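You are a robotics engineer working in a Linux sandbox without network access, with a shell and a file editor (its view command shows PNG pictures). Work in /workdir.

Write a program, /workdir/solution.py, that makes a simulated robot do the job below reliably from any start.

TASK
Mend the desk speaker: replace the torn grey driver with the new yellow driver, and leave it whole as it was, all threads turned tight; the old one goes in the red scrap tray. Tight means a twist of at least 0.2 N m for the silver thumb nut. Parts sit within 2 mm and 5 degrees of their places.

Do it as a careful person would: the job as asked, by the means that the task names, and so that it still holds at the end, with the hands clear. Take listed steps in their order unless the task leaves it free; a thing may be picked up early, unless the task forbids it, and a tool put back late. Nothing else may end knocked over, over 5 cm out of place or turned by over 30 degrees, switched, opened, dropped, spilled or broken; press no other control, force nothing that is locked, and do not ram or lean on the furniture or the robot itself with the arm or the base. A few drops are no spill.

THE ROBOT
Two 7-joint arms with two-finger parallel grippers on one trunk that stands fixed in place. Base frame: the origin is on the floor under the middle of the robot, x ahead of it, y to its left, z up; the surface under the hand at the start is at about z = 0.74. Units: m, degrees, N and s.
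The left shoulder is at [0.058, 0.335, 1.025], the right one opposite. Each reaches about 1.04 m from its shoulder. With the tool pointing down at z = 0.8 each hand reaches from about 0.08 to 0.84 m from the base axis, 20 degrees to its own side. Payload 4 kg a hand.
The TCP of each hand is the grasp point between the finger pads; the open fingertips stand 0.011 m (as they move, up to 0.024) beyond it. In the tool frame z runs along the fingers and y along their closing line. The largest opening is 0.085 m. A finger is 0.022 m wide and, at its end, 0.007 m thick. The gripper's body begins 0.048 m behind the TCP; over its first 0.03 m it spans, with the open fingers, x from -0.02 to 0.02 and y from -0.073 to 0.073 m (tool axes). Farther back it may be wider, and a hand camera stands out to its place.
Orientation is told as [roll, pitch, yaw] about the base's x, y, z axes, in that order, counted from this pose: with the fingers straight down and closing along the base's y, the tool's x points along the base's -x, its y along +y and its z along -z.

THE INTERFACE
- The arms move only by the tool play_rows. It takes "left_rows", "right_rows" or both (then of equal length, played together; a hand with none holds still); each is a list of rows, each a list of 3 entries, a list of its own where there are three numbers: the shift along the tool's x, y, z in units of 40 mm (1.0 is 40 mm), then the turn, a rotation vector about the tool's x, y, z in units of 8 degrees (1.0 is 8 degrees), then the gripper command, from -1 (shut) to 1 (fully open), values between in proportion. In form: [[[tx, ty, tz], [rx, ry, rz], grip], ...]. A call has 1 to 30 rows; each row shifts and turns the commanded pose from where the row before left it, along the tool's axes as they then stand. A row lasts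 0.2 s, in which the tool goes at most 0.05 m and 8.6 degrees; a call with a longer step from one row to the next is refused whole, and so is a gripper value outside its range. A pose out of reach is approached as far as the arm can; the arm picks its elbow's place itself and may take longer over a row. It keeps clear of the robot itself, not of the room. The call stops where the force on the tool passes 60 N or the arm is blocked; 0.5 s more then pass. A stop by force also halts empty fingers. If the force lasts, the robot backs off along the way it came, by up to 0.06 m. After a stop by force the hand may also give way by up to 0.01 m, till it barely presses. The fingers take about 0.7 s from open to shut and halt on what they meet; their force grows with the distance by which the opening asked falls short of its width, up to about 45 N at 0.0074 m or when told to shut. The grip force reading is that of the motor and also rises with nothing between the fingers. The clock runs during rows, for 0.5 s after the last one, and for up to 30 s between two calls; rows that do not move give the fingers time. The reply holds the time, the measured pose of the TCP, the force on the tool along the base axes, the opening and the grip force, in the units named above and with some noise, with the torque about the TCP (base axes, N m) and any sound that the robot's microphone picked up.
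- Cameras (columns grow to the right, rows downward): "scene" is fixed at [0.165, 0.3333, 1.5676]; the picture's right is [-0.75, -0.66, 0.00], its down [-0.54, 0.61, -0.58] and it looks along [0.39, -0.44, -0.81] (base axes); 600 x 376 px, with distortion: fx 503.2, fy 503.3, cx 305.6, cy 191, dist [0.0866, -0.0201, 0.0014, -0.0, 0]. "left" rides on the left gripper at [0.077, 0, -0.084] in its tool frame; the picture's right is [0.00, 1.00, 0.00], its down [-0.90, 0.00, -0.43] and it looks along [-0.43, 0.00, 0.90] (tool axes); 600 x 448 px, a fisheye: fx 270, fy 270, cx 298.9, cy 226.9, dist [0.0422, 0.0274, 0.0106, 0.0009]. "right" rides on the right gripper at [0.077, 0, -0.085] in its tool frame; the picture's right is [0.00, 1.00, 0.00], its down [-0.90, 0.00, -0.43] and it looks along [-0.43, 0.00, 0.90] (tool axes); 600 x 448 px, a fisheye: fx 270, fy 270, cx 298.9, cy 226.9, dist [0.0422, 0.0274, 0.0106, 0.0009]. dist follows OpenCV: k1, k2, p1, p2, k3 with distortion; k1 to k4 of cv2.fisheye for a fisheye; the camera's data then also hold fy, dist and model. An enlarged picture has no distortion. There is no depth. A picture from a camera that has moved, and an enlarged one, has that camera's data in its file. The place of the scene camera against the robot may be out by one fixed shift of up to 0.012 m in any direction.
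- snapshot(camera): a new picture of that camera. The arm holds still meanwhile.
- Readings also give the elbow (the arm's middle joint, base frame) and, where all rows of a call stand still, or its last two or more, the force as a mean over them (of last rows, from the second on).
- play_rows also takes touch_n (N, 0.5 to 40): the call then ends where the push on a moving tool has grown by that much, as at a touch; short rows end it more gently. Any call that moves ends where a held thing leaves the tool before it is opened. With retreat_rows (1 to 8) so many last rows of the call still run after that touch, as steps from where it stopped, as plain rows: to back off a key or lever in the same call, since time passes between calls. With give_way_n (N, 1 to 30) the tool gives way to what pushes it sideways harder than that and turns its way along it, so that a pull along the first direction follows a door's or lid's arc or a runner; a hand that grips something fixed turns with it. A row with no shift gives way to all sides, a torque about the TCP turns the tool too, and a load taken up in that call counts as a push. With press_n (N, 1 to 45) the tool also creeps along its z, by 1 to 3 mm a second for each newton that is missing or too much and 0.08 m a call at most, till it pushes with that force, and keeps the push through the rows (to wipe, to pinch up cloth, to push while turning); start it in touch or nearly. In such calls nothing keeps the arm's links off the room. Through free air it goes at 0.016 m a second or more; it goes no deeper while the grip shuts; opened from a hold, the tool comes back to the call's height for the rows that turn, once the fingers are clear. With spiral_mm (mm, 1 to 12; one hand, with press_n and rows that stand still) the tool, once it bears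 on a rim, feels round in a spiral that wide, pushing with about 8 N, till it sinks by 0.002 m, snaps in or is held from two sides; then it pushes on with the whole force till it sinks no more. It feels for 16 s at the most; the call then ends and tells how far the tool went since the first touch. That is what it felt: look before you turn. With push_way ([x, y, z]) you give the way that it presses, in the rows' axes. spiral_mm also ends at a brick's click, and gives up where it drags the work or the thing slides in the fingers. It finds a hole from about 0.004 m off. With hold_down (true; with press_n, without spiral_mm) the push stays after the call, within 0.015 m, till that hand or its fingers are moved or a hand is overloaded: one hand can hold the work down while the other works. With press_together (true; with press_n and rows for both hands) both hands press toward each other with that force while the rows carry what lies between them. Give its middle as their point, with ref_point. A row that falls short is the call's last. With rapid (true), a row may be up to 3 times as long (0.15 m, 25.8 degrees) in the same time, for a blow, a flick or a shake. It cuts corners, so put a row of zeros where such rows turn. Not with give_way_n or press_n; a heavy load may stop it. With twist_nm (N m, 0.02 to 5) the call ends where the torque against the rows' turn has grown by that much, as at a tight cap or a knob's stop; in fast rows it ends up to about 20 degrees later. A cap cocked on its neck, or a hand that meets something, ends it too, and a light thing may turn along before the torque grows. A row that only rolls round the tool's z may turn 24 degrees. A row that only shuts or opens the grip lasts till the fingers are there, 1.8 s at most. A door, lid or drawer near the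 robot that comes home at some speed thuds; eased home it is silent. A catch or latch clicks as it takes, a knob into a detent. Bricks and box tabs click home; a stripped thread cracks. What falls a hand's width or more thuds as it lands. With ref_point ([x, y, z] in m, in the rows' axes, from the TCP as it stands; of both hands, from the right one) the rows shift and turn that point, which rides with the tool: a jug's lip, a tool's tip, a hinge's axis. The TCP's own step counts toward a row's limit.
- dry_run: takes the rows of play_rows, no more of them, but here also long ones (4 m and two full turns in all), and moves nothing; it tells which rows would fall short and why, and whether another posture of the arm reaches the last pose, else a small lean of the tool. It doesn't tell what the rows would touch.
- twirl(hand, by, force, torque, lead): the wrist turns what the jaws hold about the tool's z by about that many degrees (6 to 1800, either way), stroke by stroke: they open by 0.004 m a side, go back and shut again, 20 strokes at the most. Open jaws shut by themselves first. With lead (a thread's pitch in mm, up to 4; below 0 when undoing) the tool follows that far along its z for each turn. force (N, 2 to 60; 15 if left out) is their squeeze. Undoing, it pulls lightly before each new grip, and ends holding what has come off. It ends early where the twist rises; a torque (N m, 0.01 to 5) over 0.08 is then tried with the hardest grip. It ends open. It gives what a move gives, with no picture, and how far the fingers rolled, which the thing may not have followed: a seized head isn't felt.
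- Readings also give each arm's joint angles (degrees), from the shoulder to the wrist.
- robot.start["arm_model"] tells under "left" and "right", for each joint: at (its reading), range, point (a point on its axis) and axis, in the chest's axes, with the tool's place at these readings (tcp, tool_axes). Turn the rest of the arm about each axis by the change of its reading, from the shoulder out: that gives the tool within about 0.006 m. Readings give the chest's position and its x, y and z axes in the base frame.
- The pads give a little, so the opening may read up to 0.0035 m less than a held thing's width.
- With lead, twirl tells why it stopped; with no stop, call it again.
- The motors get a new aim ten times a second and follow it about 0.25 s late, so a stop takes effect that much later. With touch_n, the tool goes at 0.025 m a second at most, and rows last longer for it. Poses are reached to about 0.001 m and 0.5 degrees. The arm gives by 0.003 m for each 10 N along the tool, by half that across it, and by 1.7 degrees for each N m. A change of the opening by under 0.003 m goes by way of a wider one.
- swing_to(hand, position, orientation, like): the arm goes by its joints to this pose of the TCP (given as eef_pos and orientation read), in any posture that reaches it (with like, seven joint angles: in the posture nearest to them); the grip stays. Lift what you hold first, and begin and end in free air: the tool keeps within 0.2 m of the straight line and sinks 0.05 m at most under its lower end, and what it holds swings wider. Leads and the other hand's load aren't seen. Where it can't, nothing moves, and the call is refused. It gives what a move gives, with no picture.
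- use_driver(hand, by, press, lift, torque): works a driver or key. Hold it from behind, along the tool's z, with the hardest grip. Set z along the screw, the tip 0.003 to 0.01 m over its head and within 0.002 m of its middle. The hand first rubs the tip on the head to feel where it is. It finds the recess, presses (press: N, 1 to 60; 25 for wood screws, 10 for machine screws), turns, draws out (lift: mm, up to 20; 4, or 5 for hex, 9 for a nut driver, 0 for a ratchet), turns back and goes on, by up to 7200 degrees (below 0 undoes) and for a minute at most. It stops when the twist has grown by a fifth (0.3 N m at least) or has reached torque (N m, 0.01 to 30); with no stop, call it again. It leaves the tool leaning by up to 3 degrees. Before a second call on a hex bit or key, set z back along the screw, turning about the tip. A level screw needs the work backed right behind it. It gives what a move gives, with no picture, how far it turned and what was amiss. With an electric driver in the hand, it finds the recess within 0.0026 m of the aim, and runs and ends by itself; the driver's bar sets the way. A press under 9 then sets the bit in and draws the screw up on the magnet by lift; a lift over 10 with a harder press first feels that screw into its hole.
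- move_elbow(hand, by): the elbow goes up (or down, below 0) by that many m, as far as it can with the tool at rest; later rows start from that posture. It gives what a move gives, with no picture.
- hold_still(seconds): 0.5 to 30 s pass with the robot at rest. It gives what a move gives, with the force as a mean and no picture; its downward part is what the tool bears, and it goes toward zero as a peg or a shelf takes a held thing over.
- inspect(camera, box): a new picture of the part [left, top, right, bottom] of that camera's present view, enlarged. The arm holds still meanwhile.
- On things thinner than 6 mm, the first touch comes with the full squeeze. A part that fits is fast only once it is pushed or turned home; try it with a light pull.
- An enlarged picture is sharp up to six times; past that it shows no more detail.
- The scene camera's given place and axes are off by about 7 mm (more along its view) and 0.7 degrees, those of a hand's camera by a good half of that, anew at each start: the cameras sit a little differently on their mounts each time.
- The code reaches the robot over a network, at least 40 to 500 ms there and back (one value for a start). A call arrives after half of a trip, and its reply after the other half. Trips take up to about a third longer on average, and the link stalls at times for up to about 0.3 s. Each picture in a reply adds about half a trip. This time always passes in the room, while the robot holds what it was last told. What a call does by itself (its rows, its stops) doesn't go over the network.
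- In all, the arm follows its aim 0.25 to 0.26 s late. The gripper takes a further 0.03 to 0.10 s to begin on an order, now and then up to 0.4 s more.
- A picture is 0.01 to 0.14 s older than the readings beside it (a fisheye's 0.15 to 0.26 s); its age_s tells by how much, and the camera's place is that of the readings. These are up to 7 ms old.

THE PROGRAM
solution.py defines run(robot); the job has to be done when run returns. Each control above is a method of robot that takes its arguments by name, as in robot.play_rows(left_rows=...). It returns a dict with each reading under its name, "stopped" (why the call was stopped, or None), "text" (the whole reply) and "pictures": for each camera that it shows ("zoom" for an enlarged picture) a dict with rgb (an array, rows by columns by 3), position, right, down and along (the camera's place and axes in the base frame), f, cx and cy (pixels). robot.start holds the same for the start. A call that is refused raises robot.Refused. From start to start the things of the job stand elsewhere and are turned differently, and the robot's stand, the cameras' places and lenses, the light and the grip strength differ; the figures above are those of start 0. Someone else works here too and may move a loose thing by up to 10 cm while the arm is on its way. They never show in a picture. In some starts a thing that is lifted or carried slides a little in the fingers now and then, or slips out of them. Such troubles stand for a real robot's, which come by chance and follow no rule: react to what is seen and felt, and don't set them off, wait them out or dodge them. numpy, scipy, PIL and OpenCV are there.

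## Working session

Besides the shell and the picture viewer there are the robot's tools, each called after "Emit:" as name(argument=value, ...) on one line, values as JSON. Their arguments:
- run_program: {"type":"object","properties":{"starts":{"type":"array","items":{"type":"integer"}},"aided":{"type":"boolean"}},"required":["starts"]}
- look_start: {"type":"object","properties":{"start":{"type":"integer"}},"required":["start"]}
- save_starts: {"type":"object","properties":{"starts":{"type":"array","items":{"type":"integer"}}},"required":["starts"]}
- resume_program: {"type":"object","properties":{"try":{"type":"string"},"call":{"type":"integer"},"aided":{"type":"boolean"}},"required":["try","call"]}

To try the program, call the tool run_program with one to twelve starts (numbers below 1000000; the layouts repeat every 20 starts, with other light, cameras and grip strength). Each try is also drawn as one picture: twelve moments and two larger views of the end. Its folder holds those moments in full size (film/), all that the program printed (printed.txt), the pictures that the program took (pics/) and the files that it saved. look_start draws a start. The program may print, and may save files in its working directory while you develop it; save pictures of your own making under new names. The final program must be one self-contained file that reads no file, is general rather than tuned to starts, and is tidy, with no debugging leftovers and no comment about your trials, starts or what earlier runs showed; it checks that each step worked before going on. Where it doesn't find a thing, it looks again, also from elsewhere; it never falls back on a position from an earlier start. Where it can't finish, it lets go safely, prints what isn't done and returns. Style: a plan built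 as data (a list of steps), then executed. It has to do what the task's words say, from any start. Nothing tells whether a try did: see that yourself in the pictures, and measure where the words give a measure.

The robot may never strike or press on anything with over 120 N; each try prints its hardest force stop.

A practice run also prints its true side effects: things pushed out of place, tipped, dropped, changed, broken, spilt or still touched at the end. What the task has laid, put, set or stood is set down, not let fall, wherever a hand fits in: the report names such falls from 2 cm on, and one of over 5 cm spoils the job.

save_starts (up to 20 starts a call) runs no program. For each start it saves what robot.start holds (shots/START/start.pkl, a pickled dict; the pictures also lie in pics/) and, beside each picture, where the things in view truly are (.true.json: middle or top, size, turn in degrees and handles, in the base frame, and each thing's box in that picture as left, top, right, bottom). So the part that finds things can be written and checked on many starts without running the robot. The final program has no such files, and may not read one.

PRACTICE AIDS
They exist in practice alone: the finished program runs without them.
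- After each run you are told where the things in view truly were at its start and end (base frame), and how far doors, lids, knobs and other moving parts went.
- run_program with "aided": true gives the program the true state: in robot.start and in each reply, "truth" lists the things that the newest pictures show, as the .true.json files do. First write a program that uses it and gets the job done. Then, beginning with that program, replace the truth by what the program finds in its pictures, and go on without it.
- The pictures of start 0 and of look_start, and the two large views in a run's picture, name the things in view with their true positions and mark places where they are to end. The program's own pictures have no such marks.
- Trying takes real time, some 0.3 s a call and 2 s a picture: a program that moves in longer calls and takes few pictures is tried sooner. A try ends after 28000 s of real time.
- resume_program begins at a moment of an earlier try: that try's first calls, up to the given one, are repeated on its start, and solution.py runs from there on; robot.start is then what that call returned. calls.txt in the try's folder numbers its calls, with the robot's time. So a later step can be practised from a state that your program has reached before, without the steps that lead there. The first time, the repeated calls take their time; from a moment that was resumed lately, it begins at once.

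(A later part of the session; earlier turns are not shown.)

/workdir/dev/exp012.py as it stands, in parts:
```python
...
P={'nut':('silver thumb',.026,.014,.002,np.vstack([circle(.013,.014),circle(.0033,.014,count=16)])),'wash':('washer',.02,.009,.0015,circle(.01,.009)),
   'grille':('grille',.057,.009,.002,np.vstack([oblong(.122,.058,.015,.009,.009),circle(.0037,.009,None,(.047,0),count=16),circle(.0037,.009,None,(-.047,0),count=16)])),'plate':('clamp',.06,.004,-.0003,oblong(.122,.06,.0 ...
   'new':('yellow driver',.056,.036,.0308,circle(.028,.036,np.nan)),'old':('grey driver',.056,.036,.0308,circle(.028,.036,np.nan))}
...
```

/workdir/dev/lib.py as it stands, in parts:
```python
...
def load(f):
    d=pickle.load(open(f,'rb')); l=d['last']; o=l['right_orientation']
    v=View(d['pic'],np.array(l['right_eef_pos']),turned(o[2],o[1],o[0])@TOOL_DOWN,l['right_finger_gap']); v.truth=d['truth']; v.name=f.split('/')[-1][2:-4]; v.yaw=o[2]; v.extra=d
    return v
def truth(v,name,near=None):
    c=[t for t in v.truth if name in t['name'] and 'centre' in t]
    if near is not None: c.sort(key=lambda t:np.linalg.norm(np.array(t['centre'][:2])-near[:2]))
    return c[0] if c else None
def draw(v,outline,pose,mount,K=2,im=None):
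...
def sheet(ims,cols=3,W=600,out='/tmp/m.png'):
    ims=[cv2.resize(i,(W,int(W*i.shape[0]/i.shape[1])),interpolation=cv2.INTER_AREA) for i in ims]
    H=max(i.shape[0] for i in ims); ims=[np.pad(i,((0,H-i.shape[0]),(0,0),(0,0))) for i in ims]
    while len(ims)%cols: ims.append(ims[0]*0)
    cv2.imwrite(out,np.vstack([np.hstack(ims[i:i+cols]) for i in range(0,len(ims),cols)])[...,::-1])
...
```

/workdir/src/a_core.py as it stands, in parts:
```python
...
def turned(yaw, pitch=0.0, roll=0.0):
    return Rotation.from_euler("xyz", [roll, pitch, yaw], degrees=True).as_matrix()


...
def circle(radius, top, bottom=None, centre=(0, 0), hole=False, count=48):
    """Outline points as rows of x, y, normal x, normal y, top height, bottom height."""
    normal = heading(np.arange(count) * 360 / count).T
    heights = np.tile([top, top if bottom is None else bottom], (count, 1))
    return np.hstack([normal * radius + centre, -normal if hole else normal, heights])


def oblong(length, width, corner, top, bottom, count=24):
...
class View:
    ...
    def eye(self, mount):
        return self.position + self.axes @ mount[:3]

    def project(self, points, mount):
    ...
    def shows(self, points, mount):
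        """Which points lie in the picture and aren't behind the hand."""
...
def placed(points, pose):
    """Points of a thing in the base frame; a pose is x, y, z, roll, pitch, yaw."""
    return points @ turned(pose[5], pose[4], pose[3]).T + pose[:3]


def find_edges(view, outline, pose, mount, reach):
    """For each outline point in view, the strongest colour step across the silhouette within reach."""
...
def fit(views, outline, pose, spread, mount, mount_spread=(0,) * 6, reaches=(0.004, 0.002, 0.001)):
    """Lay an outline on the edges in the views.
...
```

View /tmp/m.png

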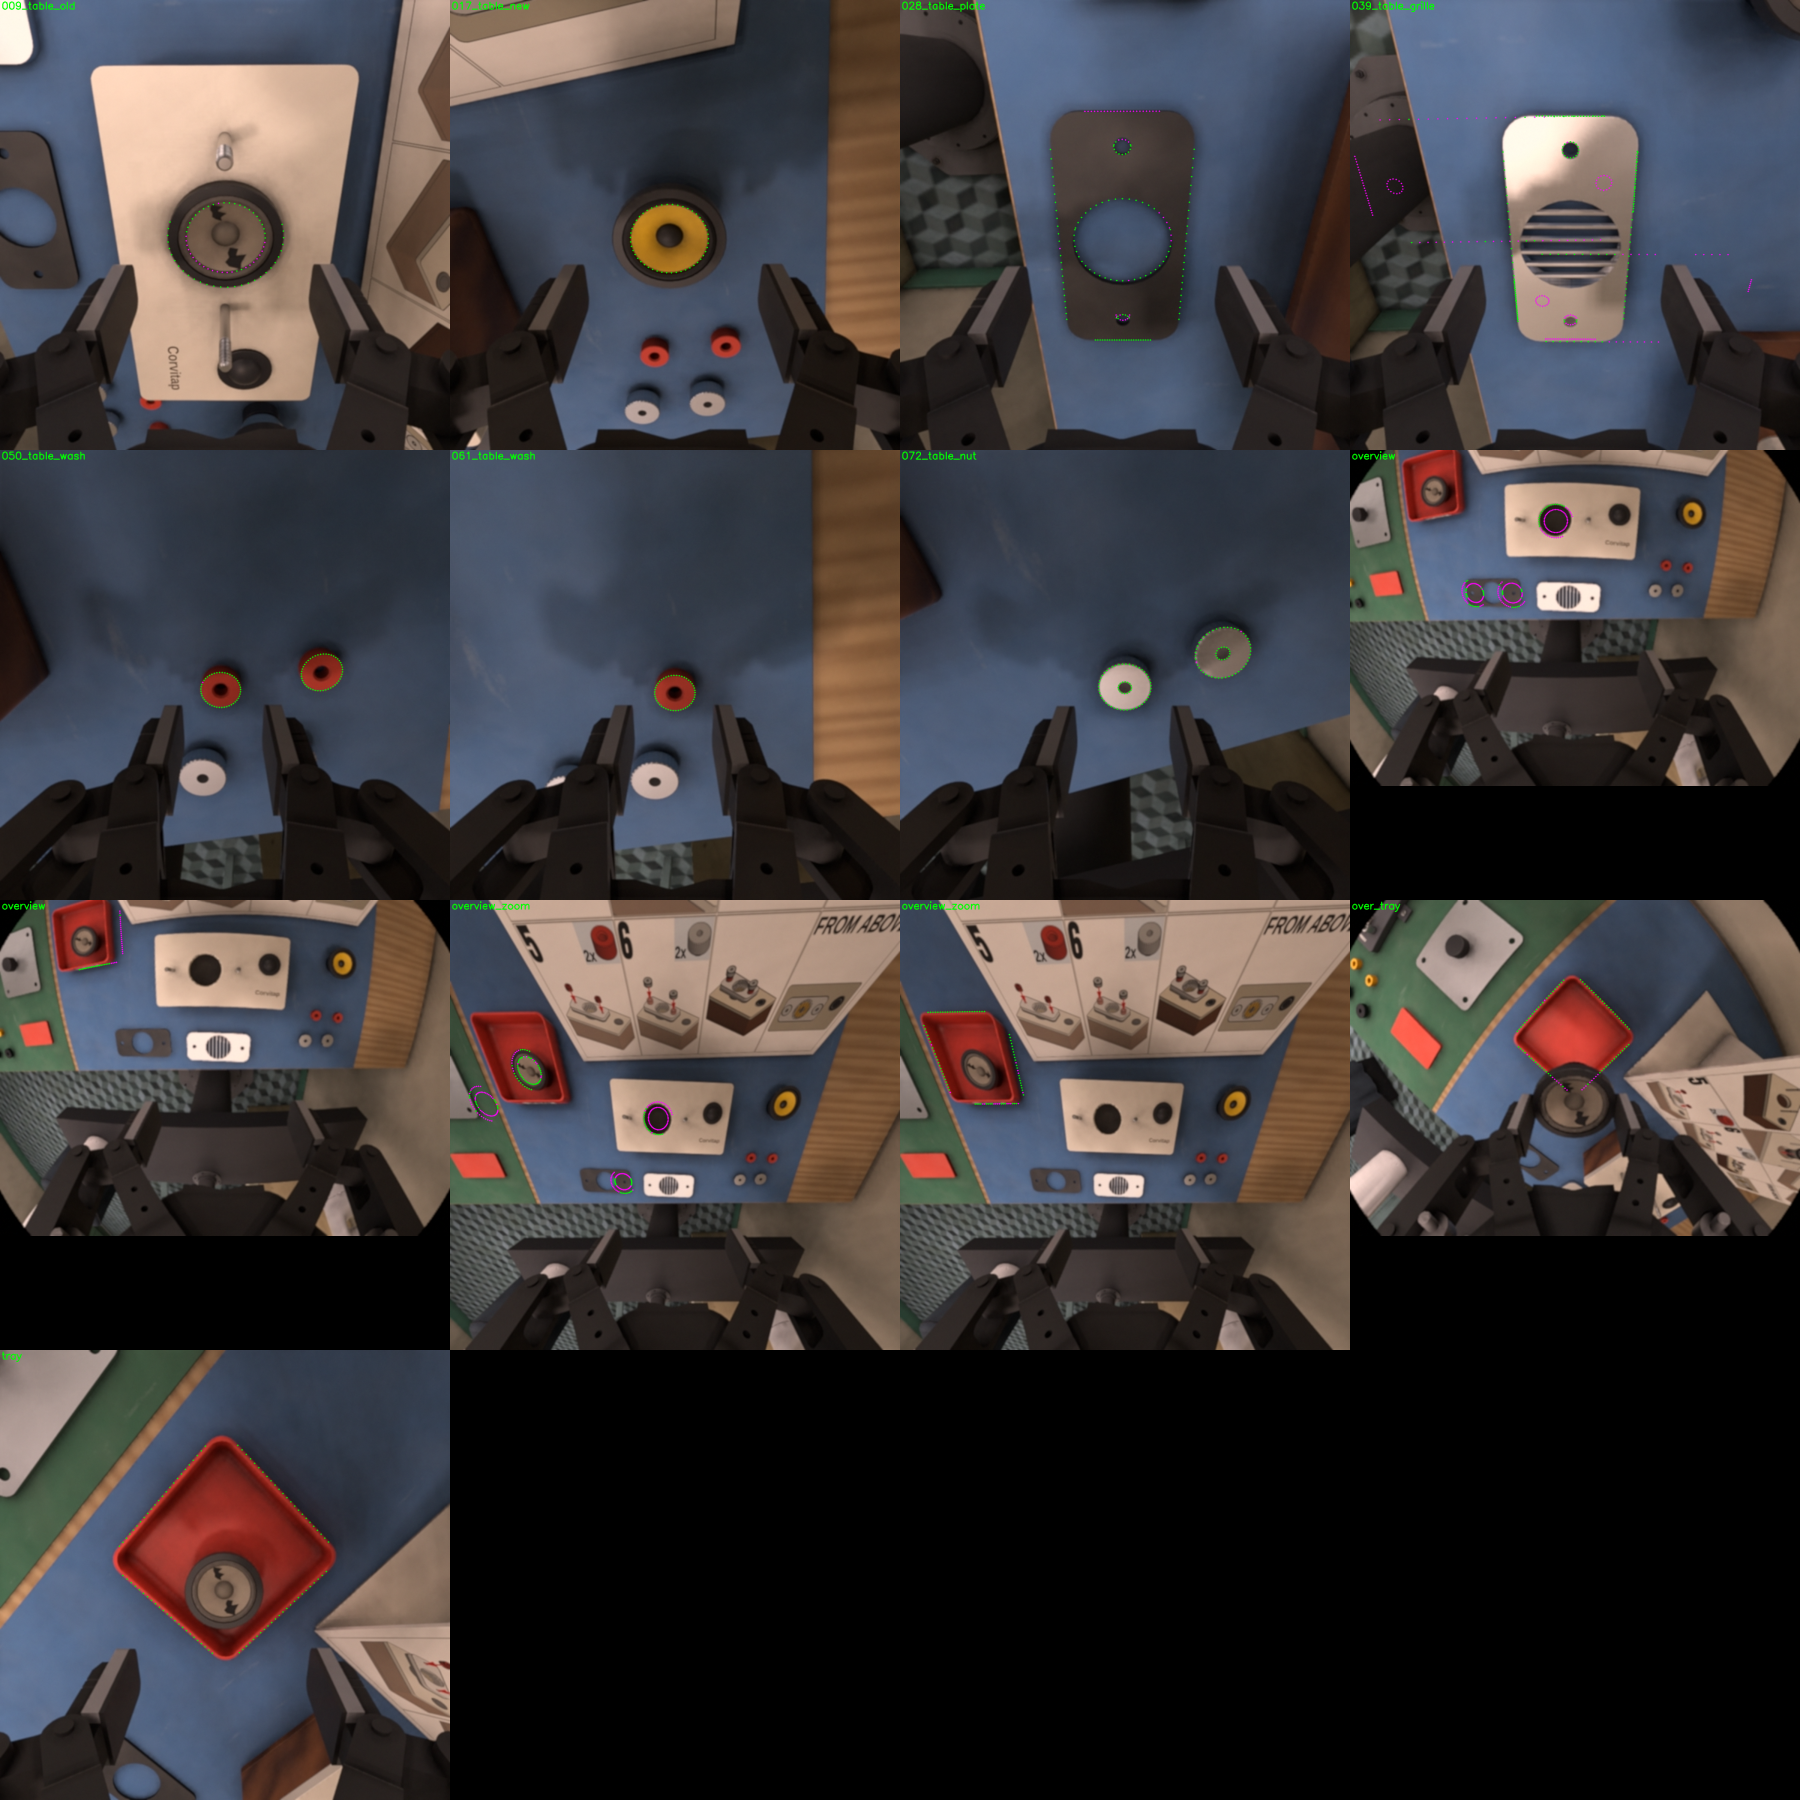

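```bash
cd /workdir/dev; cat > t_dims2.py <<'E'
from lib import *
m=np.array([0.0012,0.0015,-0.0093,0.2412,-0.4395,0.2428])
from scipy.optimize import least_squares
def study(files,name,mk,p0,zfree):
    V=[load(f) for f in files]; P=[]
    for v in V:
        t=truth(v,name,v.tcp); p=np.array([*t['centre'],0,0,t['yaw']]); p[2]=.74 if 'table' in v.name or 'grip' in v.name else p[2]-p0[2]/2; p[:2]+=[.001,-.001]
        P.append(fit([v],mk(p0),p,[.003,.003,0.001*('hover' in v.name),0,0,2],m,reaches=(.002,.001))[0])
    d=np.array(p0)
    for it in range(3):
        O=mk(d); E=[]
        for v,p in zip(V,P):
            flat=np.c_[O[:,2:4],O[:,0]*0]; pts=O[:,[0,1,4]].copy(); eye=(v.eye(m)-p[:3])@turned(p[5]); low=((eye-pts)*flat).sum(1)>0
            pts[:,2]=np.where(low,O[:,5],O[:,4]); keep=v.shows(placed(pts,p),m); e=find_edges(v,O,p,m,.001); E.append((low,keep,e))
        def res(x):
            O=mk(x[:len(d)]); r=[]
            for k,(v,p,(low,keep,e)) in enumerate(zip(V,P,E)):
                q=p.copy(); q[[0,1,5]]+=x[len(d)+3*k:][:3]*[1,1,1000]; pts=O[:,[0,1,4]].copy(); pts[:,2]=np.where(low,O[:,5],O[:,4])
                r.append(((v.project(placed(pts[keep],q),m)-e[1])*e[2]).sum(1)*e[3])
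            return np.concatenate(r)
        s=least_squares(res,np.r_[d,np.zeros(3*len(V))],loss='cauchy',f_scale=.7,x_scale=1e-3); d=s.x[:len(d)]
        for k,p in enumerate(P): p[[0,1,5]]+=s.x[len(d)+3*k:][:3]*[1,1,1000]
    print(name,np.round(d*1e3,2),'inl',np.mean(abs(s.fun)<1))
    for v,p in zip(V,P): t=truth(v,name,v.tcp); print('  ',v.name,np.round((p[:2]-t['centre'][:2])*1e3,1),np.round(((p[:3]-v.tcp)@v.tool)*1e3,1))
    return [draw(v,mk(d),p,m) for v,p in zip(V,P)]
def holes(r,x,top,bot): return np.vstack([circle(r,top,bot,(s*x,0),True,16) for s in(-1,1)])
g=lambda d:np.vstack([oblong(d[0],d[1],.015,d[2],d[2],12),holes(d[3],d[4],d[2],d[2]),circle(d[5],d[2],hole=True)])
ims=study(sorted(glob.glob('../runs/01[02]_start0/z_*[ep]_grille.pkl')),'grille',g,[.122,.058,.009,.0035,.047,.024],0)
g=lambda d:np.vstack([oblong(d[0],d[1],.015,d[2],0,12),holes(d[3],d[4],d[2],0),circle(d[5],d[2],0,hole=True)])
ims+=study(sorted(glob.glob('../runs/0[01][09]_start0/z_*[ep]_plate.pkl')),'clamp',g,[.123,.061,.004,.00375,.047,.024],0)
sheet([i[100:1150,250:950] for i in ims],4,450)
E
python3 t_dims2.py
```

```text
grille [122.61  57.32  10.43   3.51  47.13  24.34] inl 0.9248434237995825
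   039_table_grille [ 1.5 -1.3] [-2.3 -0.3 56.9]
   042_grip_grille [ 0.7 -0.5] [ 0.4  1.2 21.7]
   063_table_grille [ 1.5 -1.5] [-2.1  1.7 58. ]
   066_grip_grille [ 1.1 -1. ] [ 0.2  0.8 21.8]
clamp [125.3   61.78   2.6    3.64  48.25  24.11] inl 0.9109311740890689
   024_table_plate [-2.2 -1.9] [ 27.1 -22.8 164.8]
   027_grip_plate [-2.  -1.5] [ 25.4 -20.1 158. ]
   028_table_plate [ 1.1 -2.3] [-1.6  1.1 50.5]
   031_grip_plate [ 0.7 -3. ] [-2.1  1.3 19.1]
```

View /tmp/m.png

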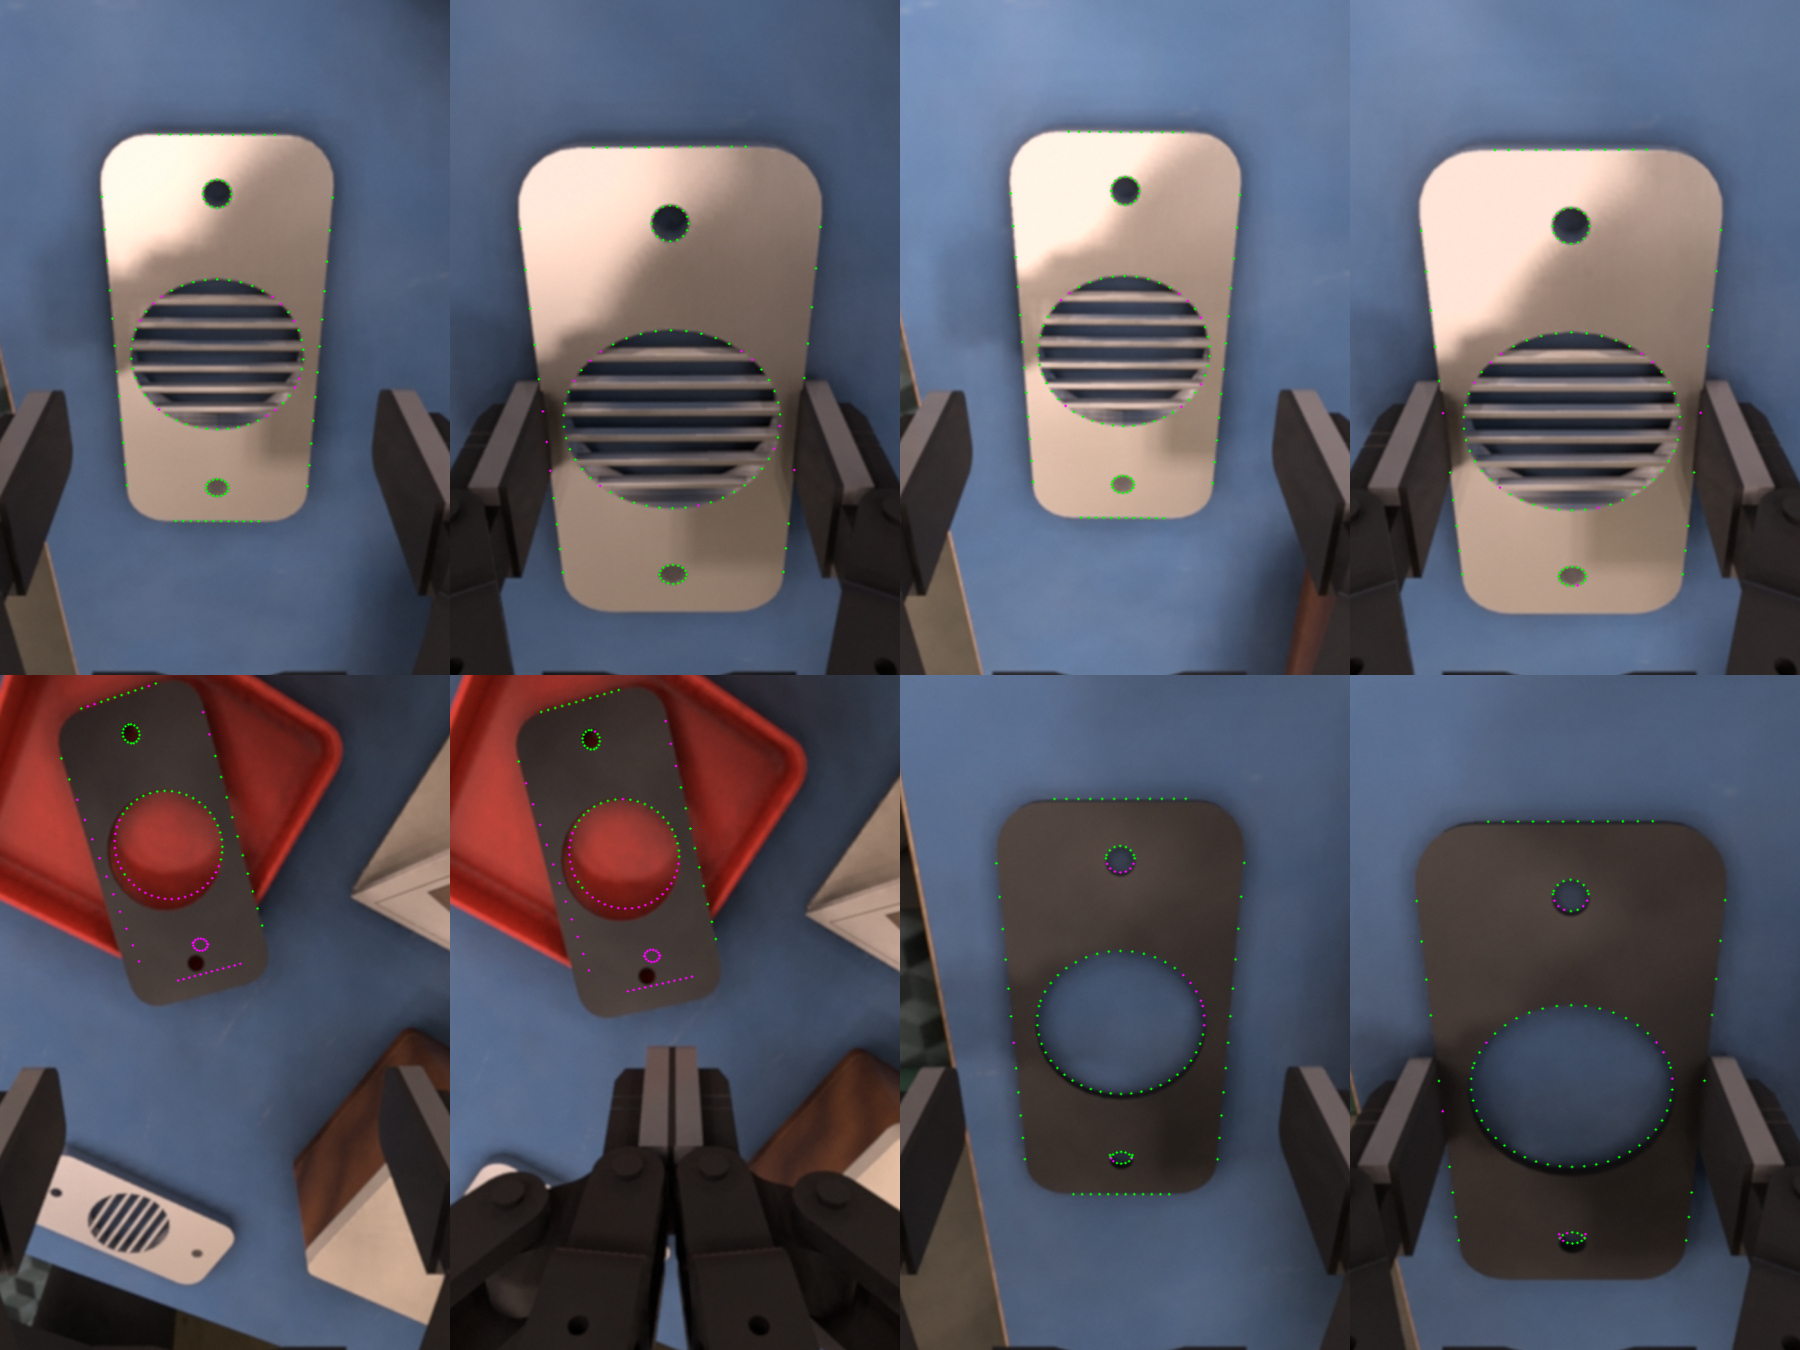

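```bash
cd /workdir; cut -c1-230 runs/011_start0/printed.txt | head -70; sed -n 80,200p dev/exp007.py | cut -c1-260 | grep -n -A22 "def unscrew"
```

```text
  1 run           1.9 [0.3311 0.4201 1.0783] y0 e [ 1.1  0.1 -1.7] [-0.2 -0.3 -0.1] F [0.2, 0.2, -0.1] T 0.01 g 0.0851 0.1 j7 157.2 el 0.5473  
  3 above        10.6 [ 0.5128 -0.0786  0.8893] y-220 e [ 0.2 -0.3 -0.7] [ 0.1 -0.1  0.2] F [-0.4, -0.9, 0.7] T 0.02 g 0.0379 0.0 j7 -67.2 el -0.2093  
   cab [  0.514   -0.0544   0.74     0.       0.     -93.2757] 1.0 [('rille', 0.826, -93.0, 0), ('asher', 0.835, -93.0, 0), ('asher', 0.835, -93.0, 0), ('b nut', 0.847, -93.0, 0), ('b nut', 0.847, -93.0, 0)]
  5 grip         13.2 [ 0.5119 -0.0777  0.8649] y-220 e [-0.8 -0.3 -1.1] [0.  0.  0.2] F [0.5, 0.3, 1.2] T 0.05 g 0.0256 45.0 j7 -67.1 el -0.1998  
   cab [  0.5141  -0.0546   0.74     0.       0.     -93.2832] 1.0 [('rille', 0.826, -93.0, 0), ('asher', 0.835, -93.0, 0), ('asher', 0.835, -93.0, 0), ('b nut', 0.847, -93.0, 0), ('b nut', 0.847, -93.0, 0)]
  7 step         14.7 [ 0.512  -0.0777  0.8649] y-218 e [-0.7 -0.3 -1.1] [ 0.   0.  -0.7] F [-0.3, 0.6, 0.9] T -0.22 g 0.0256 44.0 j7 -66.6 el -0.1998  
  8 step         16.0 [ 0.512  -0.0777  0.8649] y-217 e [-0.7 -0.3 -1.1] [ 0.1  0.1 -0.6] F [0.0, 0.5, 0.0] T -0.31 g 0.0256 45.1 j7 -65.3 el -0.2039  
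  9 step         17.3 [ 0.512  -0.0777  0.8649] y-216 e [-0.7 -0.3 -1.1] [ 0.1  0.1 -0.6] F [-0.6, -0.2, -0.2] T -0.23 g 0.0256 44.8 j7 -64.0 el -0.2037  
 10 step         18.6 [ 0.512  -0.0776  0.8649] y-214 e [-0.7 -0.2 -1.1] [ 0.1 -0.1 -0.3] F [0.3, -0.2, 0.4] T -0.29 g 0.0256 44.8 j7 -62.5 el -0.2031  

left_wrist_torque: [-0.03, 0.0, -0.02]
left_finger_gap: 0.0851
left_grasp_force: 0.0
left_joint angles: [-90.7, 32.0, -110.2, 102.2, 29.8, 89.9, 157.2]
left_elbow: [0.0408, 0.5468, 1.3886]
right_eef_pos: [0.512, -0.0776, 0.8649]
right_orientation: [-0.1, 0.0, 145.7]
right_ft_force: [0.3, -0.2, 0.4]
right_mean force: [-0.23, 0.37, 0.31]
right_wrist_torque: [-0.01, 0.0, -0.29]
right_finger_gap: 0.0256
right_grasp_force: 44.8
right_joint angles: [29.8, 38.2, 1.3, 86.9, -1.0, 54.9, -62.5]
right_elbow: [0.2912, -0.2031, 1.3555]
right joints allow a turn about the tool's z of: [160.0, -280.0]
chest position: [0.0002, -0.0002, 1.0249]
chest axes: [[1.0, 0.0, 0.0], [0.0, 1.0, 0.0], [0.0, 0.0, 1.0]]
 11 step         20.0 [ 0.5121 -0.0776  0.8649] y-209 e [-0.6 -0.2 -1.1] [ 0.1 -0.  -0.5] F [0.1, 0.4, -0.6] T -0.25 g 0.0256 44.8 j7 -58.5 el -0.2094  
 12 step         21.5 [ 0.5121 -0.0775  0.8649] y-204 e [-0.6 -0.1 -1.1] [ 0.1 -0.  -0.3] F [0.0, 0.2, 0.5] T -0.15 g 0.0256 45.1 j7 -54.1 el -0.2118  
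 13 step         23.7 [ 0.5121 -0.0774  0.8649] y-199 e [-0.6  0.  -1.1] [ 0.1 -0.  -0.2] F [-0.7, -0.2, 0.8] T -0.12 g 0.0256 44.7 j7 -49.8 el -0.2181  
   cab [  0.5139  -0.0545   0.74     0.       0.     -93.316 ] 0.94 [('rille', 0.826, -93.0, 0), ('asher', 0.835, -93.0, 0), ('asher', 0.835, -90.0, 0), ('b nut', 0.847, -93.0, 0), ('b nut', 0.847, -73.0, 0)]
 15 loosen       25.6 [ 0.5118 -0.0773  0.8651] y-129 e [-0.9  0.1 -0.9] [-0.2  0.   0.3] F [-2.0, 1.7, -1.5] T -0.04 g 0.0256 44.7 j7 -11.3 el -0.3376  
   cab [  0.5136  -0.0557   0.74     0.       0.     -93.1353] 0.98 [('rille', 0.827, -93.0, 0), ('asher', 0.835, -93.0, 0), ('asher', 0.836, -88.0, 0), ('b nut', 0.847, -93.0, 0), ('b nut', 0.847, -2.0, 0)]
 17 twist        30.6 [ 0.5124 -0.0781  0.8648] y-197 e [-0.3 -0.7 -1.2] [ 0.1  0.2 71.5] F [-1.3, -2.1, -0.8] T -0.11 g 0.0256 44.7 j7 -69.8 el -0.3008 STOP in row 19 (right hand): the torque grew by the amount asked; the command
   cab [  0.514   -0.0555   0.74     0.       0.     -93.2855] 0.96 [('rille', 0.826, -93.0, 0), ('asher', 0.835, -93.0, 0), ('asher', 0.835, -92.0, 0), ('b nut', 0.847, -93.0, 0), ('b nut', 0.847, -71.0, 0)]
 19 step         32.4 [ 0.5123 -0.0781  0.8647] y-200 e [-0.1  0.  -0.1] [0.  0.  0.1] F [0.8, -3.3, 0.6] T 0.07 g 0.0256 44.8 j7 -72.2 el -0.2976  
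 20 step         34.6 [ 0.5123 -0.0782  0.8647] y-203 e [-0.1 -0.1 -0.1] [ 0.1 -0.   0.1] F [-0.3, -0.1, 1.5] T 0.08 g 0.0256 45.3 j7 -74.7 el -0.2996  
 21 step         36.1 [ 0.5123 -0.0782  0.8644] y-206 e [-0.1 -0.1 -0.4] [ 0.1 -0.   0.3] F [-0.1, -0.4, 3.6] T 0.08 g 0.0256 44.7 j7 -76.9 el -0.2953  
 22 step         37.6 [ 0.5121 -0.0782  0.8643] y-209 e [-0.3 -0.1 -0.5] [0.  0.  0.3] F [-0.4, -0.4, 1.9] T 0.18 g 0.0253 45.1 j7 -79.4 el -0.291  
 23 step         39.0 [ 0.5124 -0.0783  0.8644] y-212 e [ 0.  -0.2 -0.4] [-0.1  0.2  0.3] F [-1.3, -1.1, 1.3] T 0.13 g 0.0253 45.1 j7 -81.8 el -0.2888  
 24 step         40.5 [ 0.5123 -0.0784  0.8644] y-215 e [-0.1 -0.3 -0.4] [0.  0.3 0.2] F [-0.4, -1.0, -0.2] T 0.17 g 0.0253 45.0 j7 -84.2 el -0.2886  
 25 step         42.0 [ 0.5122 -0.0783  0.8644] y-218 e [-0.2 -0.2 -0.4] [-0.1  0.   0.5] F [-0.6, -0.7, -0.4] T 0.22 g 0.0253 44.8 j7 -86.7 el -0.288  
 26 step         43.5 [ 0.5122 -0.0784  0.8643] y-221 e [-0.2 -0.3 -0.5] [-0.1  0.1  0.5] F [-1.5, -1.6, 0.9] T 0.31 g 0.0249 45.4 j7 -89.2 el -0.2802  
   cab [  0.5137  -0.0555   0.74     0.       0.     -93.2989] 1.0 [('rille', 0.826, -93.0, 0), ('asher', 0.835, -93.0, 0), ('asher', 0.835, -96.0, 0), ('b nut', 0.847, -93.0, 0), ('b nut', 0.847, -86.0, 0)]
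 28 open         45.0 [ 0.5128 -0.0778  0.8641] y-221 e [ 0.4  0.3 -0.7] [-0.1  0.2 -0.1] F [-0.4, 0.2, -0.6] T 0.0 g 0.0377 0.0 j7 -89.6 el -0.281  
   cab [  0.5142  -0.0555   0.74     0.       0.     -93.3188] 1.0 [('rille', 0.826, -93.0, 0), ('asher', 0.835, -93.0, 0), ('asher', 0.835, -96.0, 0), ('b nut', 0.847, -93.0, 0), ('b nut', 0.847, -86.0, 0)]
 30 shut         46.6 [ 0.5124 -0.0783  0.8642] y-221 e [-0.1 -0.3 -0.4] [-0.2  0.2 -0.1] F [-1.5, -2.7, 1.7] T 0.01 g 0.0252 44.9 j7 -89.6 el -0.2825  
 31 undo         47.6 [ 0.5124 -0.0784  0.8642] y-221 e [-0.1 -0.3 -0.3] [ -0.1  -0.1 -19.2] F [-0.4, -1.1, 0.2] T 0.23 g 0.0247 45.5 j7 -88.9 el -0.2825 STOP in row 2 (right hand): the torque grew by the amount asked; the command
   cab [  0.5142  -0.0555   0.74     0.       0.     -93.3536] 1.0 [('rille', 0.826, -93.0, 0), ('asher', 0.835, -93.0, 0), ('asher', 0.835, -96.0, 0), ('b nut', 0.847, -93.0, 0), ('b nut', 0.847, -86.0, 0)]
 33 loosen       49.3 [ 0.5122 -0.0778  0.8643] y-161 e [-0.2  0.6  0.1] [-0.2 -0.2 -0.1] F [-2.0, 2.3, 1.1] T -0.03 g 0.0252 44.4 j7 -52.3 el -0.3695  
   cab [  0.5137  -0.0556   0.74     0.       0.     -93.2952] 1.0 [('rille', 0.826, -93.0, 0), ('asher', 0.835, -93.0, 0), ('asher', 0.836, -94.0, 0), ('b nut', 0.847, -93.0, 0), ('b nut', 0.847, -26.0, 0)]
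 35 light        52.1 [ 0.5117 -0.0774  0.8644] y-301 e [-0.7  1.   0.2] [ 0.2 -0.  -0.5] F [-2.1, -0.8, 0.3] T 0.02 g 0.0252 7.0 j7 -132.2 el -0.1346  
   cab [  0.5134  -0.0562   0.74     0.       0.     -93.1198] 1.0 [('rille', 0.826, -93.0, 0), ('asher', 0.835, -93.0, 0), ('asher', 0.835, -96.0, 0), ('b nut', 0.847, -93.0, 0), ('b nut', 0.847, -73.0, 0)]
 37 shut         53.8 [ 0.5118 -0.0774  0.8645] y-301 e [-0.6  1.   0.3] [ 0.2  0.  -0.5] F [-2.6, 0.9, 0.7] T 0.05 g 0.0252 41.6 j7 -132.2 el -0.1335  
 38 twist        58.2 [ 0.5121 -0.0776  0.8644] y-316 e [-0.1  0.5  0.1] [ 0.3 -0.1 24.7] F [-1.5, 0.2, 0.1] T -0.05 g 0.0252 41.8 j7 -144.8 el -0.1258 STOP in row 9 (right hand): the torque grew by the amount asked; the commanded
   cab [  0.5137  -0.056    0.74     0.       0.     -93.202 ] 0.98 [('rille', 0.826, -94.0, 0), ('asher', 0.835, -93.0, 0), ('asher', 0.835, -99.0, 0), ('b nut', 0.847, -93.0, 0), ('b nut', 0.847, -88.0, 0)]
 40 open         60.4 [ 0.5121 -0.0766  0.9011] y-316 e [0.  1.  1.1] [ 0.1  0.3 -0. ] F [0.2, 0.5, 0.0] T 0.01 g 0.0381 0.1 j7 -146.4 el -0.1315  
   cab [  0.5136  -0.0561   0.74     0.       0.     -93.1951] 1.0 [('rille', 0.826, -94.0, 0), ('asher', 0.835, -93.0, 0), ('asher', 0.835, -99.0, 0), ('b nut', 0.847, -93.0, 0), ('b nut', 0.847, -88.0, 0)]
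```

```bash
cd /workdir; cut -c1-200 runs/010_start0/printed.txt | sed -n '75,125p'; grep -A3 "spiral" runs/012_start0/printed.txt | cut -c1-330 | head -40
```

```text
 68 insert      427.2 [0.522  0.0139 0.876 ] y-190 e [ 0.4  0.1 23.7] [0.  0.  0.1] F [-1.1, -0.4, 0.7] T 0.02 g 0.0192 44.5 j7 -55.9 el -0.196 STOP in row 5 (right hand): the force on the tool change
   bottom at 0.8506666666666667
 69 free        428.9 [0.5224 0.0117 0.8997] y-190 e [ 0.4 -2.2 -0.3] [-0.  -0.1  0. ] F [-0.4, 0.4, 0.9] T 0.02 g 0.0316 0.0 j7 -55.2 el -0.1963  
   cab [  0.5174  -0.057    0.74     0.       0.     -92.2866] 1.0 [0.516, -0.056, 0.796]
   put [0.522, 0.014, 0.851] -89.0 52
 71 above       432.6 [ 0.3885 -0.2192  0.8067] y-200 e [-0.5  0.8  1.1] [-0.1  0.1  0.1] F [-0.1, 0.7, -0.9] T 0.03 g 0.0388 0.0 j7 -51.8 el -0.3036  
   part [   0.3899   -0.2205    0.74      0.        0.     -200.    ] 0.7708333333333334 [0.389, -0.22, 0.747] 130.0 0
 73 down        435.3 [ 0.3896 -0.2209  0.766 ] y-200 e [-0.3 -0.4  0.4] [-0.1  0.1  0.1] F [-0.3, 0.2, -1.1] T -0.01 g 0.0388 0.0 j7 -53.3 el -0.2898  
 74 grip        436.6 [ 0.3899 -0.2205  0.766 ] y-200 e [0.1 0.1 0.3] [-0.   0.1  0.1] F [-0.4, -0.1, 0.4] T -0.03 g 0.0258 45.1 j7 -53.3 el -0.2898  
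 76 hover       442.6 [ 0.5176 -0.0791  0.886 ] y-71 e [1.1 0.9 0.4] [ 0.1  0.  -0.4] F [-0.5, 0.8, 0.5] T -0.01 g 0.0258 44.8 j7 53.8 el -0.3198  
   cab [  0.5172  -0.0575   0.74     0.       0.     -92.2676] 0.64 [0.516, -0.056, 0.796]
   held [0.518, -0.08, 0.867] -101.0 1
 78 fine        443.9 [ 0.5174 -0.0798  0.8801] y-71 e [ 1.1  0.7 -0.5] [0.1 0.  0.1] F [0.1, -0.5, -0.3] T -0.01 g 0.0258 45.3 j7 53.9 el -0.3208  
 79 insert      445.6 [ 0.5164 -0.0804  0.8776] y-71 e [ 0.1  0.1 10. ] [ 0.1 -0.2  0.1] F [-0.3, -0.7, 0.6] T -0.02 g 0.0258 44.9 j7 53.0 el -0.3205 STOP in row 5 (right hand): the force on the tool 
   bottom at 0.851975
 80 start       452.8 [ 0.5159 -0.0795  0.872 ] y-321 e [-0.5  0.9 -5.6] [-0.1 -0.1 -0.5] F [-2.9, 0.6, 3.5] T 0.03 g 0.0258 44.9 j7 -157.1 el -0.1585  
{'name': 'silver thumb nut', 'centre': [0.516, -0.08, 0.854], 'size': [0.026, 0.026, 0.014], 'yaw': 13.0, 'tilt': 7, 'foot_top_z': [0.845, 0.863]}
 82 pull        454.6 [ 0.5161 -0.0797  0.8725] y-321 e [ 0.2 -0.2 -5.5] [0.2 0.3 0.3] F [-0.6, 1.2, 0.5] T -0.03 g 0.0258 44.9 j7 -156.4 el -0.1576 STOP in row 4 (right hand): the force on the tool c
 83 back        460.5 [ 0.5159 -0.0813  0.8717] y-71 e [-0.5 -0.9 -0.3] [-0.3 -0.2 -0.1] F [-1.3, -0.8, 0.6] T 0.05 g 0.0258 8.2 j7 44.4 el -0.3455  
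 84 stroke      464.7 [ 0.5158 -0.0799  0.8707] y-321 e [-0.5  0.6 -0.6] [ 0.1 -0.  -0.2] F [-1.4, 3.1, -0.1] T -0.02 g 0.0258 7.9 j7 -129.1 el -0.0241  
 85 back        470.1 [ 0.5156 -0.0815  0.8705] y-71 e [-0.8 -1.1 -0.8] [-0.2  0.2 -0.1] F [-1.3, -0.9, -0.8] T 0.02 g 0.0256 7.7 j7 41.1 el -0.3676  
 86 stroke      474.2 [ 0.5163 -0.0806  0.8693] y-321 e [ 0.  -0.  -1.2] [ 0.2 -0.1 -0.2] F [-2.5, -0.6, 0.3] T -0.01 g 0.0252 6.6 j7 -129.5 el -0.0256  
 87 back        479.5 [ 0.5166 -0.0817  0.8699] y-71 e [ 0.2 -1.3 -0.7] [-0.3  0.1  0. ] F [-2.9, -0.5, -0.3] T -0.01 g 0.0255 7.1 j7 41.8 el -0.3592  
 88 stroke      483.6 [ 0.5155 -0.0809  0.8686] y-321 e [-0.9 -0.3 -1.2] [ 0.  -0.2 -0.4] F [0.3, -1.9, -0.6] T 0.0 g 0.025 5.1 j7 -128.4 el -0.015  
 89 back        489.0 [ 0.5157 -0.0809  0.8694] y-71 e [-0.7 -0.5 -0.5] [-0.3  0.1  0.2] F [-3.4, -0.9, 0.7] T -0.04 g 0.026 6.9 j7 41.8 el -0.3601  
 90 stroke      493.0 [ 0.5155 -0.081   0.8675] y-321 e [-0.8 -0.5 -1.6] [-0.2  0.2 -0.3] F [-2.7, -2.3, 0.3] T 0.04 g 0.0254 8.2 j7 -128.5 el -0.0165  
 91 back        499.2 [ 0.5159 -0.0808  0.8694] y-71 e [-0.5 -0.4  0.2] [-0.2  0.3  0.3] F [-2.5, -2.4, 1.9] T -0.01 g 0.0259 8.1 j7 41.8 el -0.3598  
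 92 stroke      503.2 [ 0.5158 -0.0808  0.8674] y-321 e [-0.5 -0.3 -1.1] [-0.  -0.1 -0.3] F [-3.2, -4.0, -0.7] T 0.0 g 0.0254 5.5 j7 -128.5 el -0.0159  
 93 back        509.0 [ 0.5163 -0.081   0.8689] y-71 e [-0.1 -0.6  0.4] [-0.2  0.2  0.3] F [-1.4, -1.3, 2.0] T 0.01 g 0.0259 7.2 j7 41.8 el -0.3617  
 94 stroke      513.0 [ 0.5163 -0.0807  0.8663] y-321 e [-0.1 -0.2 -1.6] [-0.2  0.1 -0.5] F [-2.7, -4.6, 0.6] T 0.02 g 0.0253 7.9 j7 -128.7 el -0.0151  
 95 back        518.8 [ 0.5165 -0.0801  0.8671] y-71 e [ 0.1  0.3 -0.7] [-0.  -0.2  0.1] F [-0.9, -0.9, 0.8] T 0.02 g 0.0259 7.4 j7 41.2 el -0.3607  
 96 stroke      522.8 [ 0.5163 -0.0806  0.866 ] y-321 e [-0.1 -0.2 -1. ] [ 0.2 -0.2 -0.3] F [-3.6, -3.0, -0.3] T 0.0 g 0.0252 5.5 j7 -128.2 el -0.0169  
 97 back        529.1 [ 0.5167 -0.0803  0.8663] y-71 e [ 0.3  0.1 -0.8] [-0.2  0.2  0.3] F [-1.2, -1.4, 0.5] T 0.01 g 0.0258 6.6 j7 41.5 el -0.361  
 98 stroke      533.0 [ 0.5159 -0.0806  0.8645] y-321 e [-0.5 -0.2 -1.8] [ 0.1  0.2 -0.1] F [-3.1, -2.7, 0.7] T 0.04 g 0.0251 7.9 j7 -128.1 el -0.0197  
 99 back        539.4 [ 0.5168 -0.0809  0.8658] y-71 e [ 0.4 -0.5 -0.6] [-0.2  0.   0.4] F [-1.8, -0.3, 0.4] T 0.04 g 0.026 7.7 j7 44.0 el -0.3547  
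100 stroke      543.4 [ 0.5163 -0.0804  0.8649] y-321 e [-0.2  0.1 -0.7] [ 0.2  0.1 -0.4] F [-2.2, -2.9, -0.6] T 0.02 g 0.0252 5.5 j7 -129.1 el -0.0211  
101 back        549.2 [ 0.5162 -0.0796  0.8645] y-71 e [-0.2  0.8 -1.2] [-0.   0.1  0.2] F [-2.3, -0.7, 1.0] T 0.0 g 0.0255 6.7 j7 42.0 el -0.3575  
102 stroke      553.2 [ 0.5162 -0.0804  0.8628] y-321 e [-0.2 -0.1 -2. ] [-0.2 -0.1 -0.3] F [-1.3, -4.0, -0.2] T 0.03 g 0.025 8.4 j7 -129.2 el -0.0209  
103 back        559.4 [ 0.5171 -0.0799  0.8641] y-71 e [ 0.7  0.5 -0.9] [-0.1 -0.   0.4] F [-1.0, -1.7, 0.7] T 0.05 g 0.0255 7.1 j7 42.0 el -0.3594  
104 stroke      564.4 [ 0.5167 -0.0798  0.8626] y-270 e [ 0.2  0.5 -1.6] [-0.  -0.1 51.1] F [-0.2, 0.6, 0.4] T -0.03 g 0.0252 5.5 j7 -97.4 el -0.1183 STOP in row 10 (right hand): the torque grew by th
time: 564.4
left_eef_pos: [0.3279, 0.4202, 1.0799]
left_orientation: [0.1, 0.0, 0.4]
left_ft_force: [-0.8, -0.5, -0.4]
left_wrist_torque: [-0.02, -0.02, -0.01]
left_finger_gap: 0.0717
left_grasp_force: 0.0
left_joint angles: [-87.5, 36.6, -113.9, 102.4, 33.2, 93.7, 150.6]
left_elbow: [0.0552, 0.5751, 1.3682]
right_eef_pos: [0.5167, -0.0798, 0.8626]
right_orientation: [-0.1, 0.0, 90.2]
== wash (0, 1.8) spiral
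 21 hover       337.9 [0.5198 0.0137 0.8871] y-190 e [-0.  -0.2 -0.2] [ 0.2  0.1 -0. ] F [0.2, 1.0, 0.9] T 0.03 g 0.0186 45.1 j7 -58.9 el -0.2094  
   cab [  0.5169  -0.0571   0.74     0.       0.     -92.26  ] 0.93 [0.516, -0.056, 0.796]
   held [ 0.2 -0.3 19.1] 1
--
 25 spiral      348.5 [0.5179 0.0151 0.8359] y-190 e [ -1.1  -1.5 -39. ] [-0.7  0.1 -0.1] F [-0.9, 0.3, 0.7] T -0.02 g 0.0186 45.1 j7 -60.4 el -0.1965 STOP in row 1 (right hand): it sank and bears again, or is held from two sides; the commanded pose is now t 
      >  | stopped in row 1 (right hand): it sank and bears again, or is held from two sides; the commanded pose is now the measured one
   bottom 0.8106 [-1.1  1.2]
== wash (-2.5, 0) spiral
 26 hover       350.4 [0.5196 0.0137 0.8876] y-190 e [-0.1 -0.1  0.3] [-0.1 -0.1 -0.1] F [-0.2, 0.7, -0.2] T 0.01 g 0.0186 44.7 j7 -58.6 el -0.2078  
   cab [  0.5169  -0.0569   0.74     0.       0.     -92.2952] 0.93 [0.516, -0.056, 0.796]
   held [-0.7 -0.2 19.6] 0
--
 30 spiral      359.2 [0.5173 0.0145 0.836 ] y-190 e [  0.8   0.2 -38.8] [-0.5 -0.1  0.2] F [0.0, 0.5, -0.2] T 0.01 g 0.0186 45.2 j7 -59.9 el -0.1936 STOP in row 1 (right hand): it sank and bears again, or is held from two sides; the commanded pose is now t 
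      >  | stopped in row 1 (right hand): it sank and bears again, or is held from two sides; the commanded pose is now the measured one
   bottom 0.8107 [-1.8  0.4]
 31 over        362.5 [ 0.4381 -0.2403  0.7721] y-190 e [-0.9 -0.3 -1.2] [0.  0.1 0.1] F [0.9, -0.3, 0.6] T 0.01 g 0.0186 44.8 j7 -42.4 el -0.329  
--
== nut (0, 1.2) spiral
 49 hover       389.1 [ 0.516  -0.0796  0.8864] y-200 e [ 0.4  0.4 -1.2] [ 0.  -0.2  0.2] F [1.1, -0.9, -0.2] T 0.02 g 0.0261 44.7 j7 -58.9 el -0.2547  
   cab [  0.5166  -0.0571   0.74     0.       0.     -92.1884] 0.95 [0.515, -0.056, 0.796]
   held [-1.2 -0.2 19.4] 1
--
 53 spiral      408.6 [ 0.5071 -0.0839  0.8716] y-203 e [-8.8 -4.2 -0.6] [ 0.3 -1.6 -3.2] F [2.6, -5.0, 6.6] T -0.04 g 0.0261 44.6 j7 -62.3 el -0.2505  
      > 
   bottom 0.8460 [-9.3 -3.6]
== nut (-2, 0) spiral
 54 hover       410.3 [ 0.5127 -0.0782  0.8838] y-200 e [-3.   1.9 -3.8] [-0.   0.8 -0.1] F [-0.2, 0.3, -0.7] T 0.05 g 0.0261 44.8 j7 -58.3 el -0.2509  
   cab [  0.5143  -0.0566   0.74     0.       0.     -92.1366] 0.11 [0.505, -0.061, 0.796]
   held [-1.4  0.3 18.8] 1
--
 58 spiral      427.7 [ 0.5164 -0.0787  0.842 ] y-199 e [  4.7   0.  -31.3] [-0.2  0.2  1.2] F [-0.1, 0.4, 0.1] T 0.03 g 0.0261 44.9 j7 -57.7 el -0.2438 STOP in row 1 (right hand): it sank and bears again, or is held from two sides; the commanded pose is now t 
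      >  | stopped in row 1 (right hand): it sank and bears again, or is held from two sides; the commanded pose is now the measured one
   bottom 0.8164 [2.2 1.2]
 59 over        430.8 [ 0.3894 -0.2189  0.7749] y-200 e [0.4 1.1 1.3] [ 0.   0.  -0.2] F [0.4, -0.6, -0.8] T -0.01 g 0.0261 45.1 j7 -52.5 el -0.2921  
--
== grille (0, 1.8) spiral
 79 hover       462.2 [ 0.5104 -0.0359  0.883 ] y-92 e [ 0.4 -0.1 -0.6] [0.1 0.1 0.1] F [-0.1, 0.0, -0.5] T 0.01 g 0.0568 44.5 j7 32.3 el -0.276  
   cab [  0.5074  -0.0601   0.74     0.       0.     -93.2503] 0.1 [0.501, -0.059, 0.796]
   held [ 0.9 -0.4 17. ] 0
```

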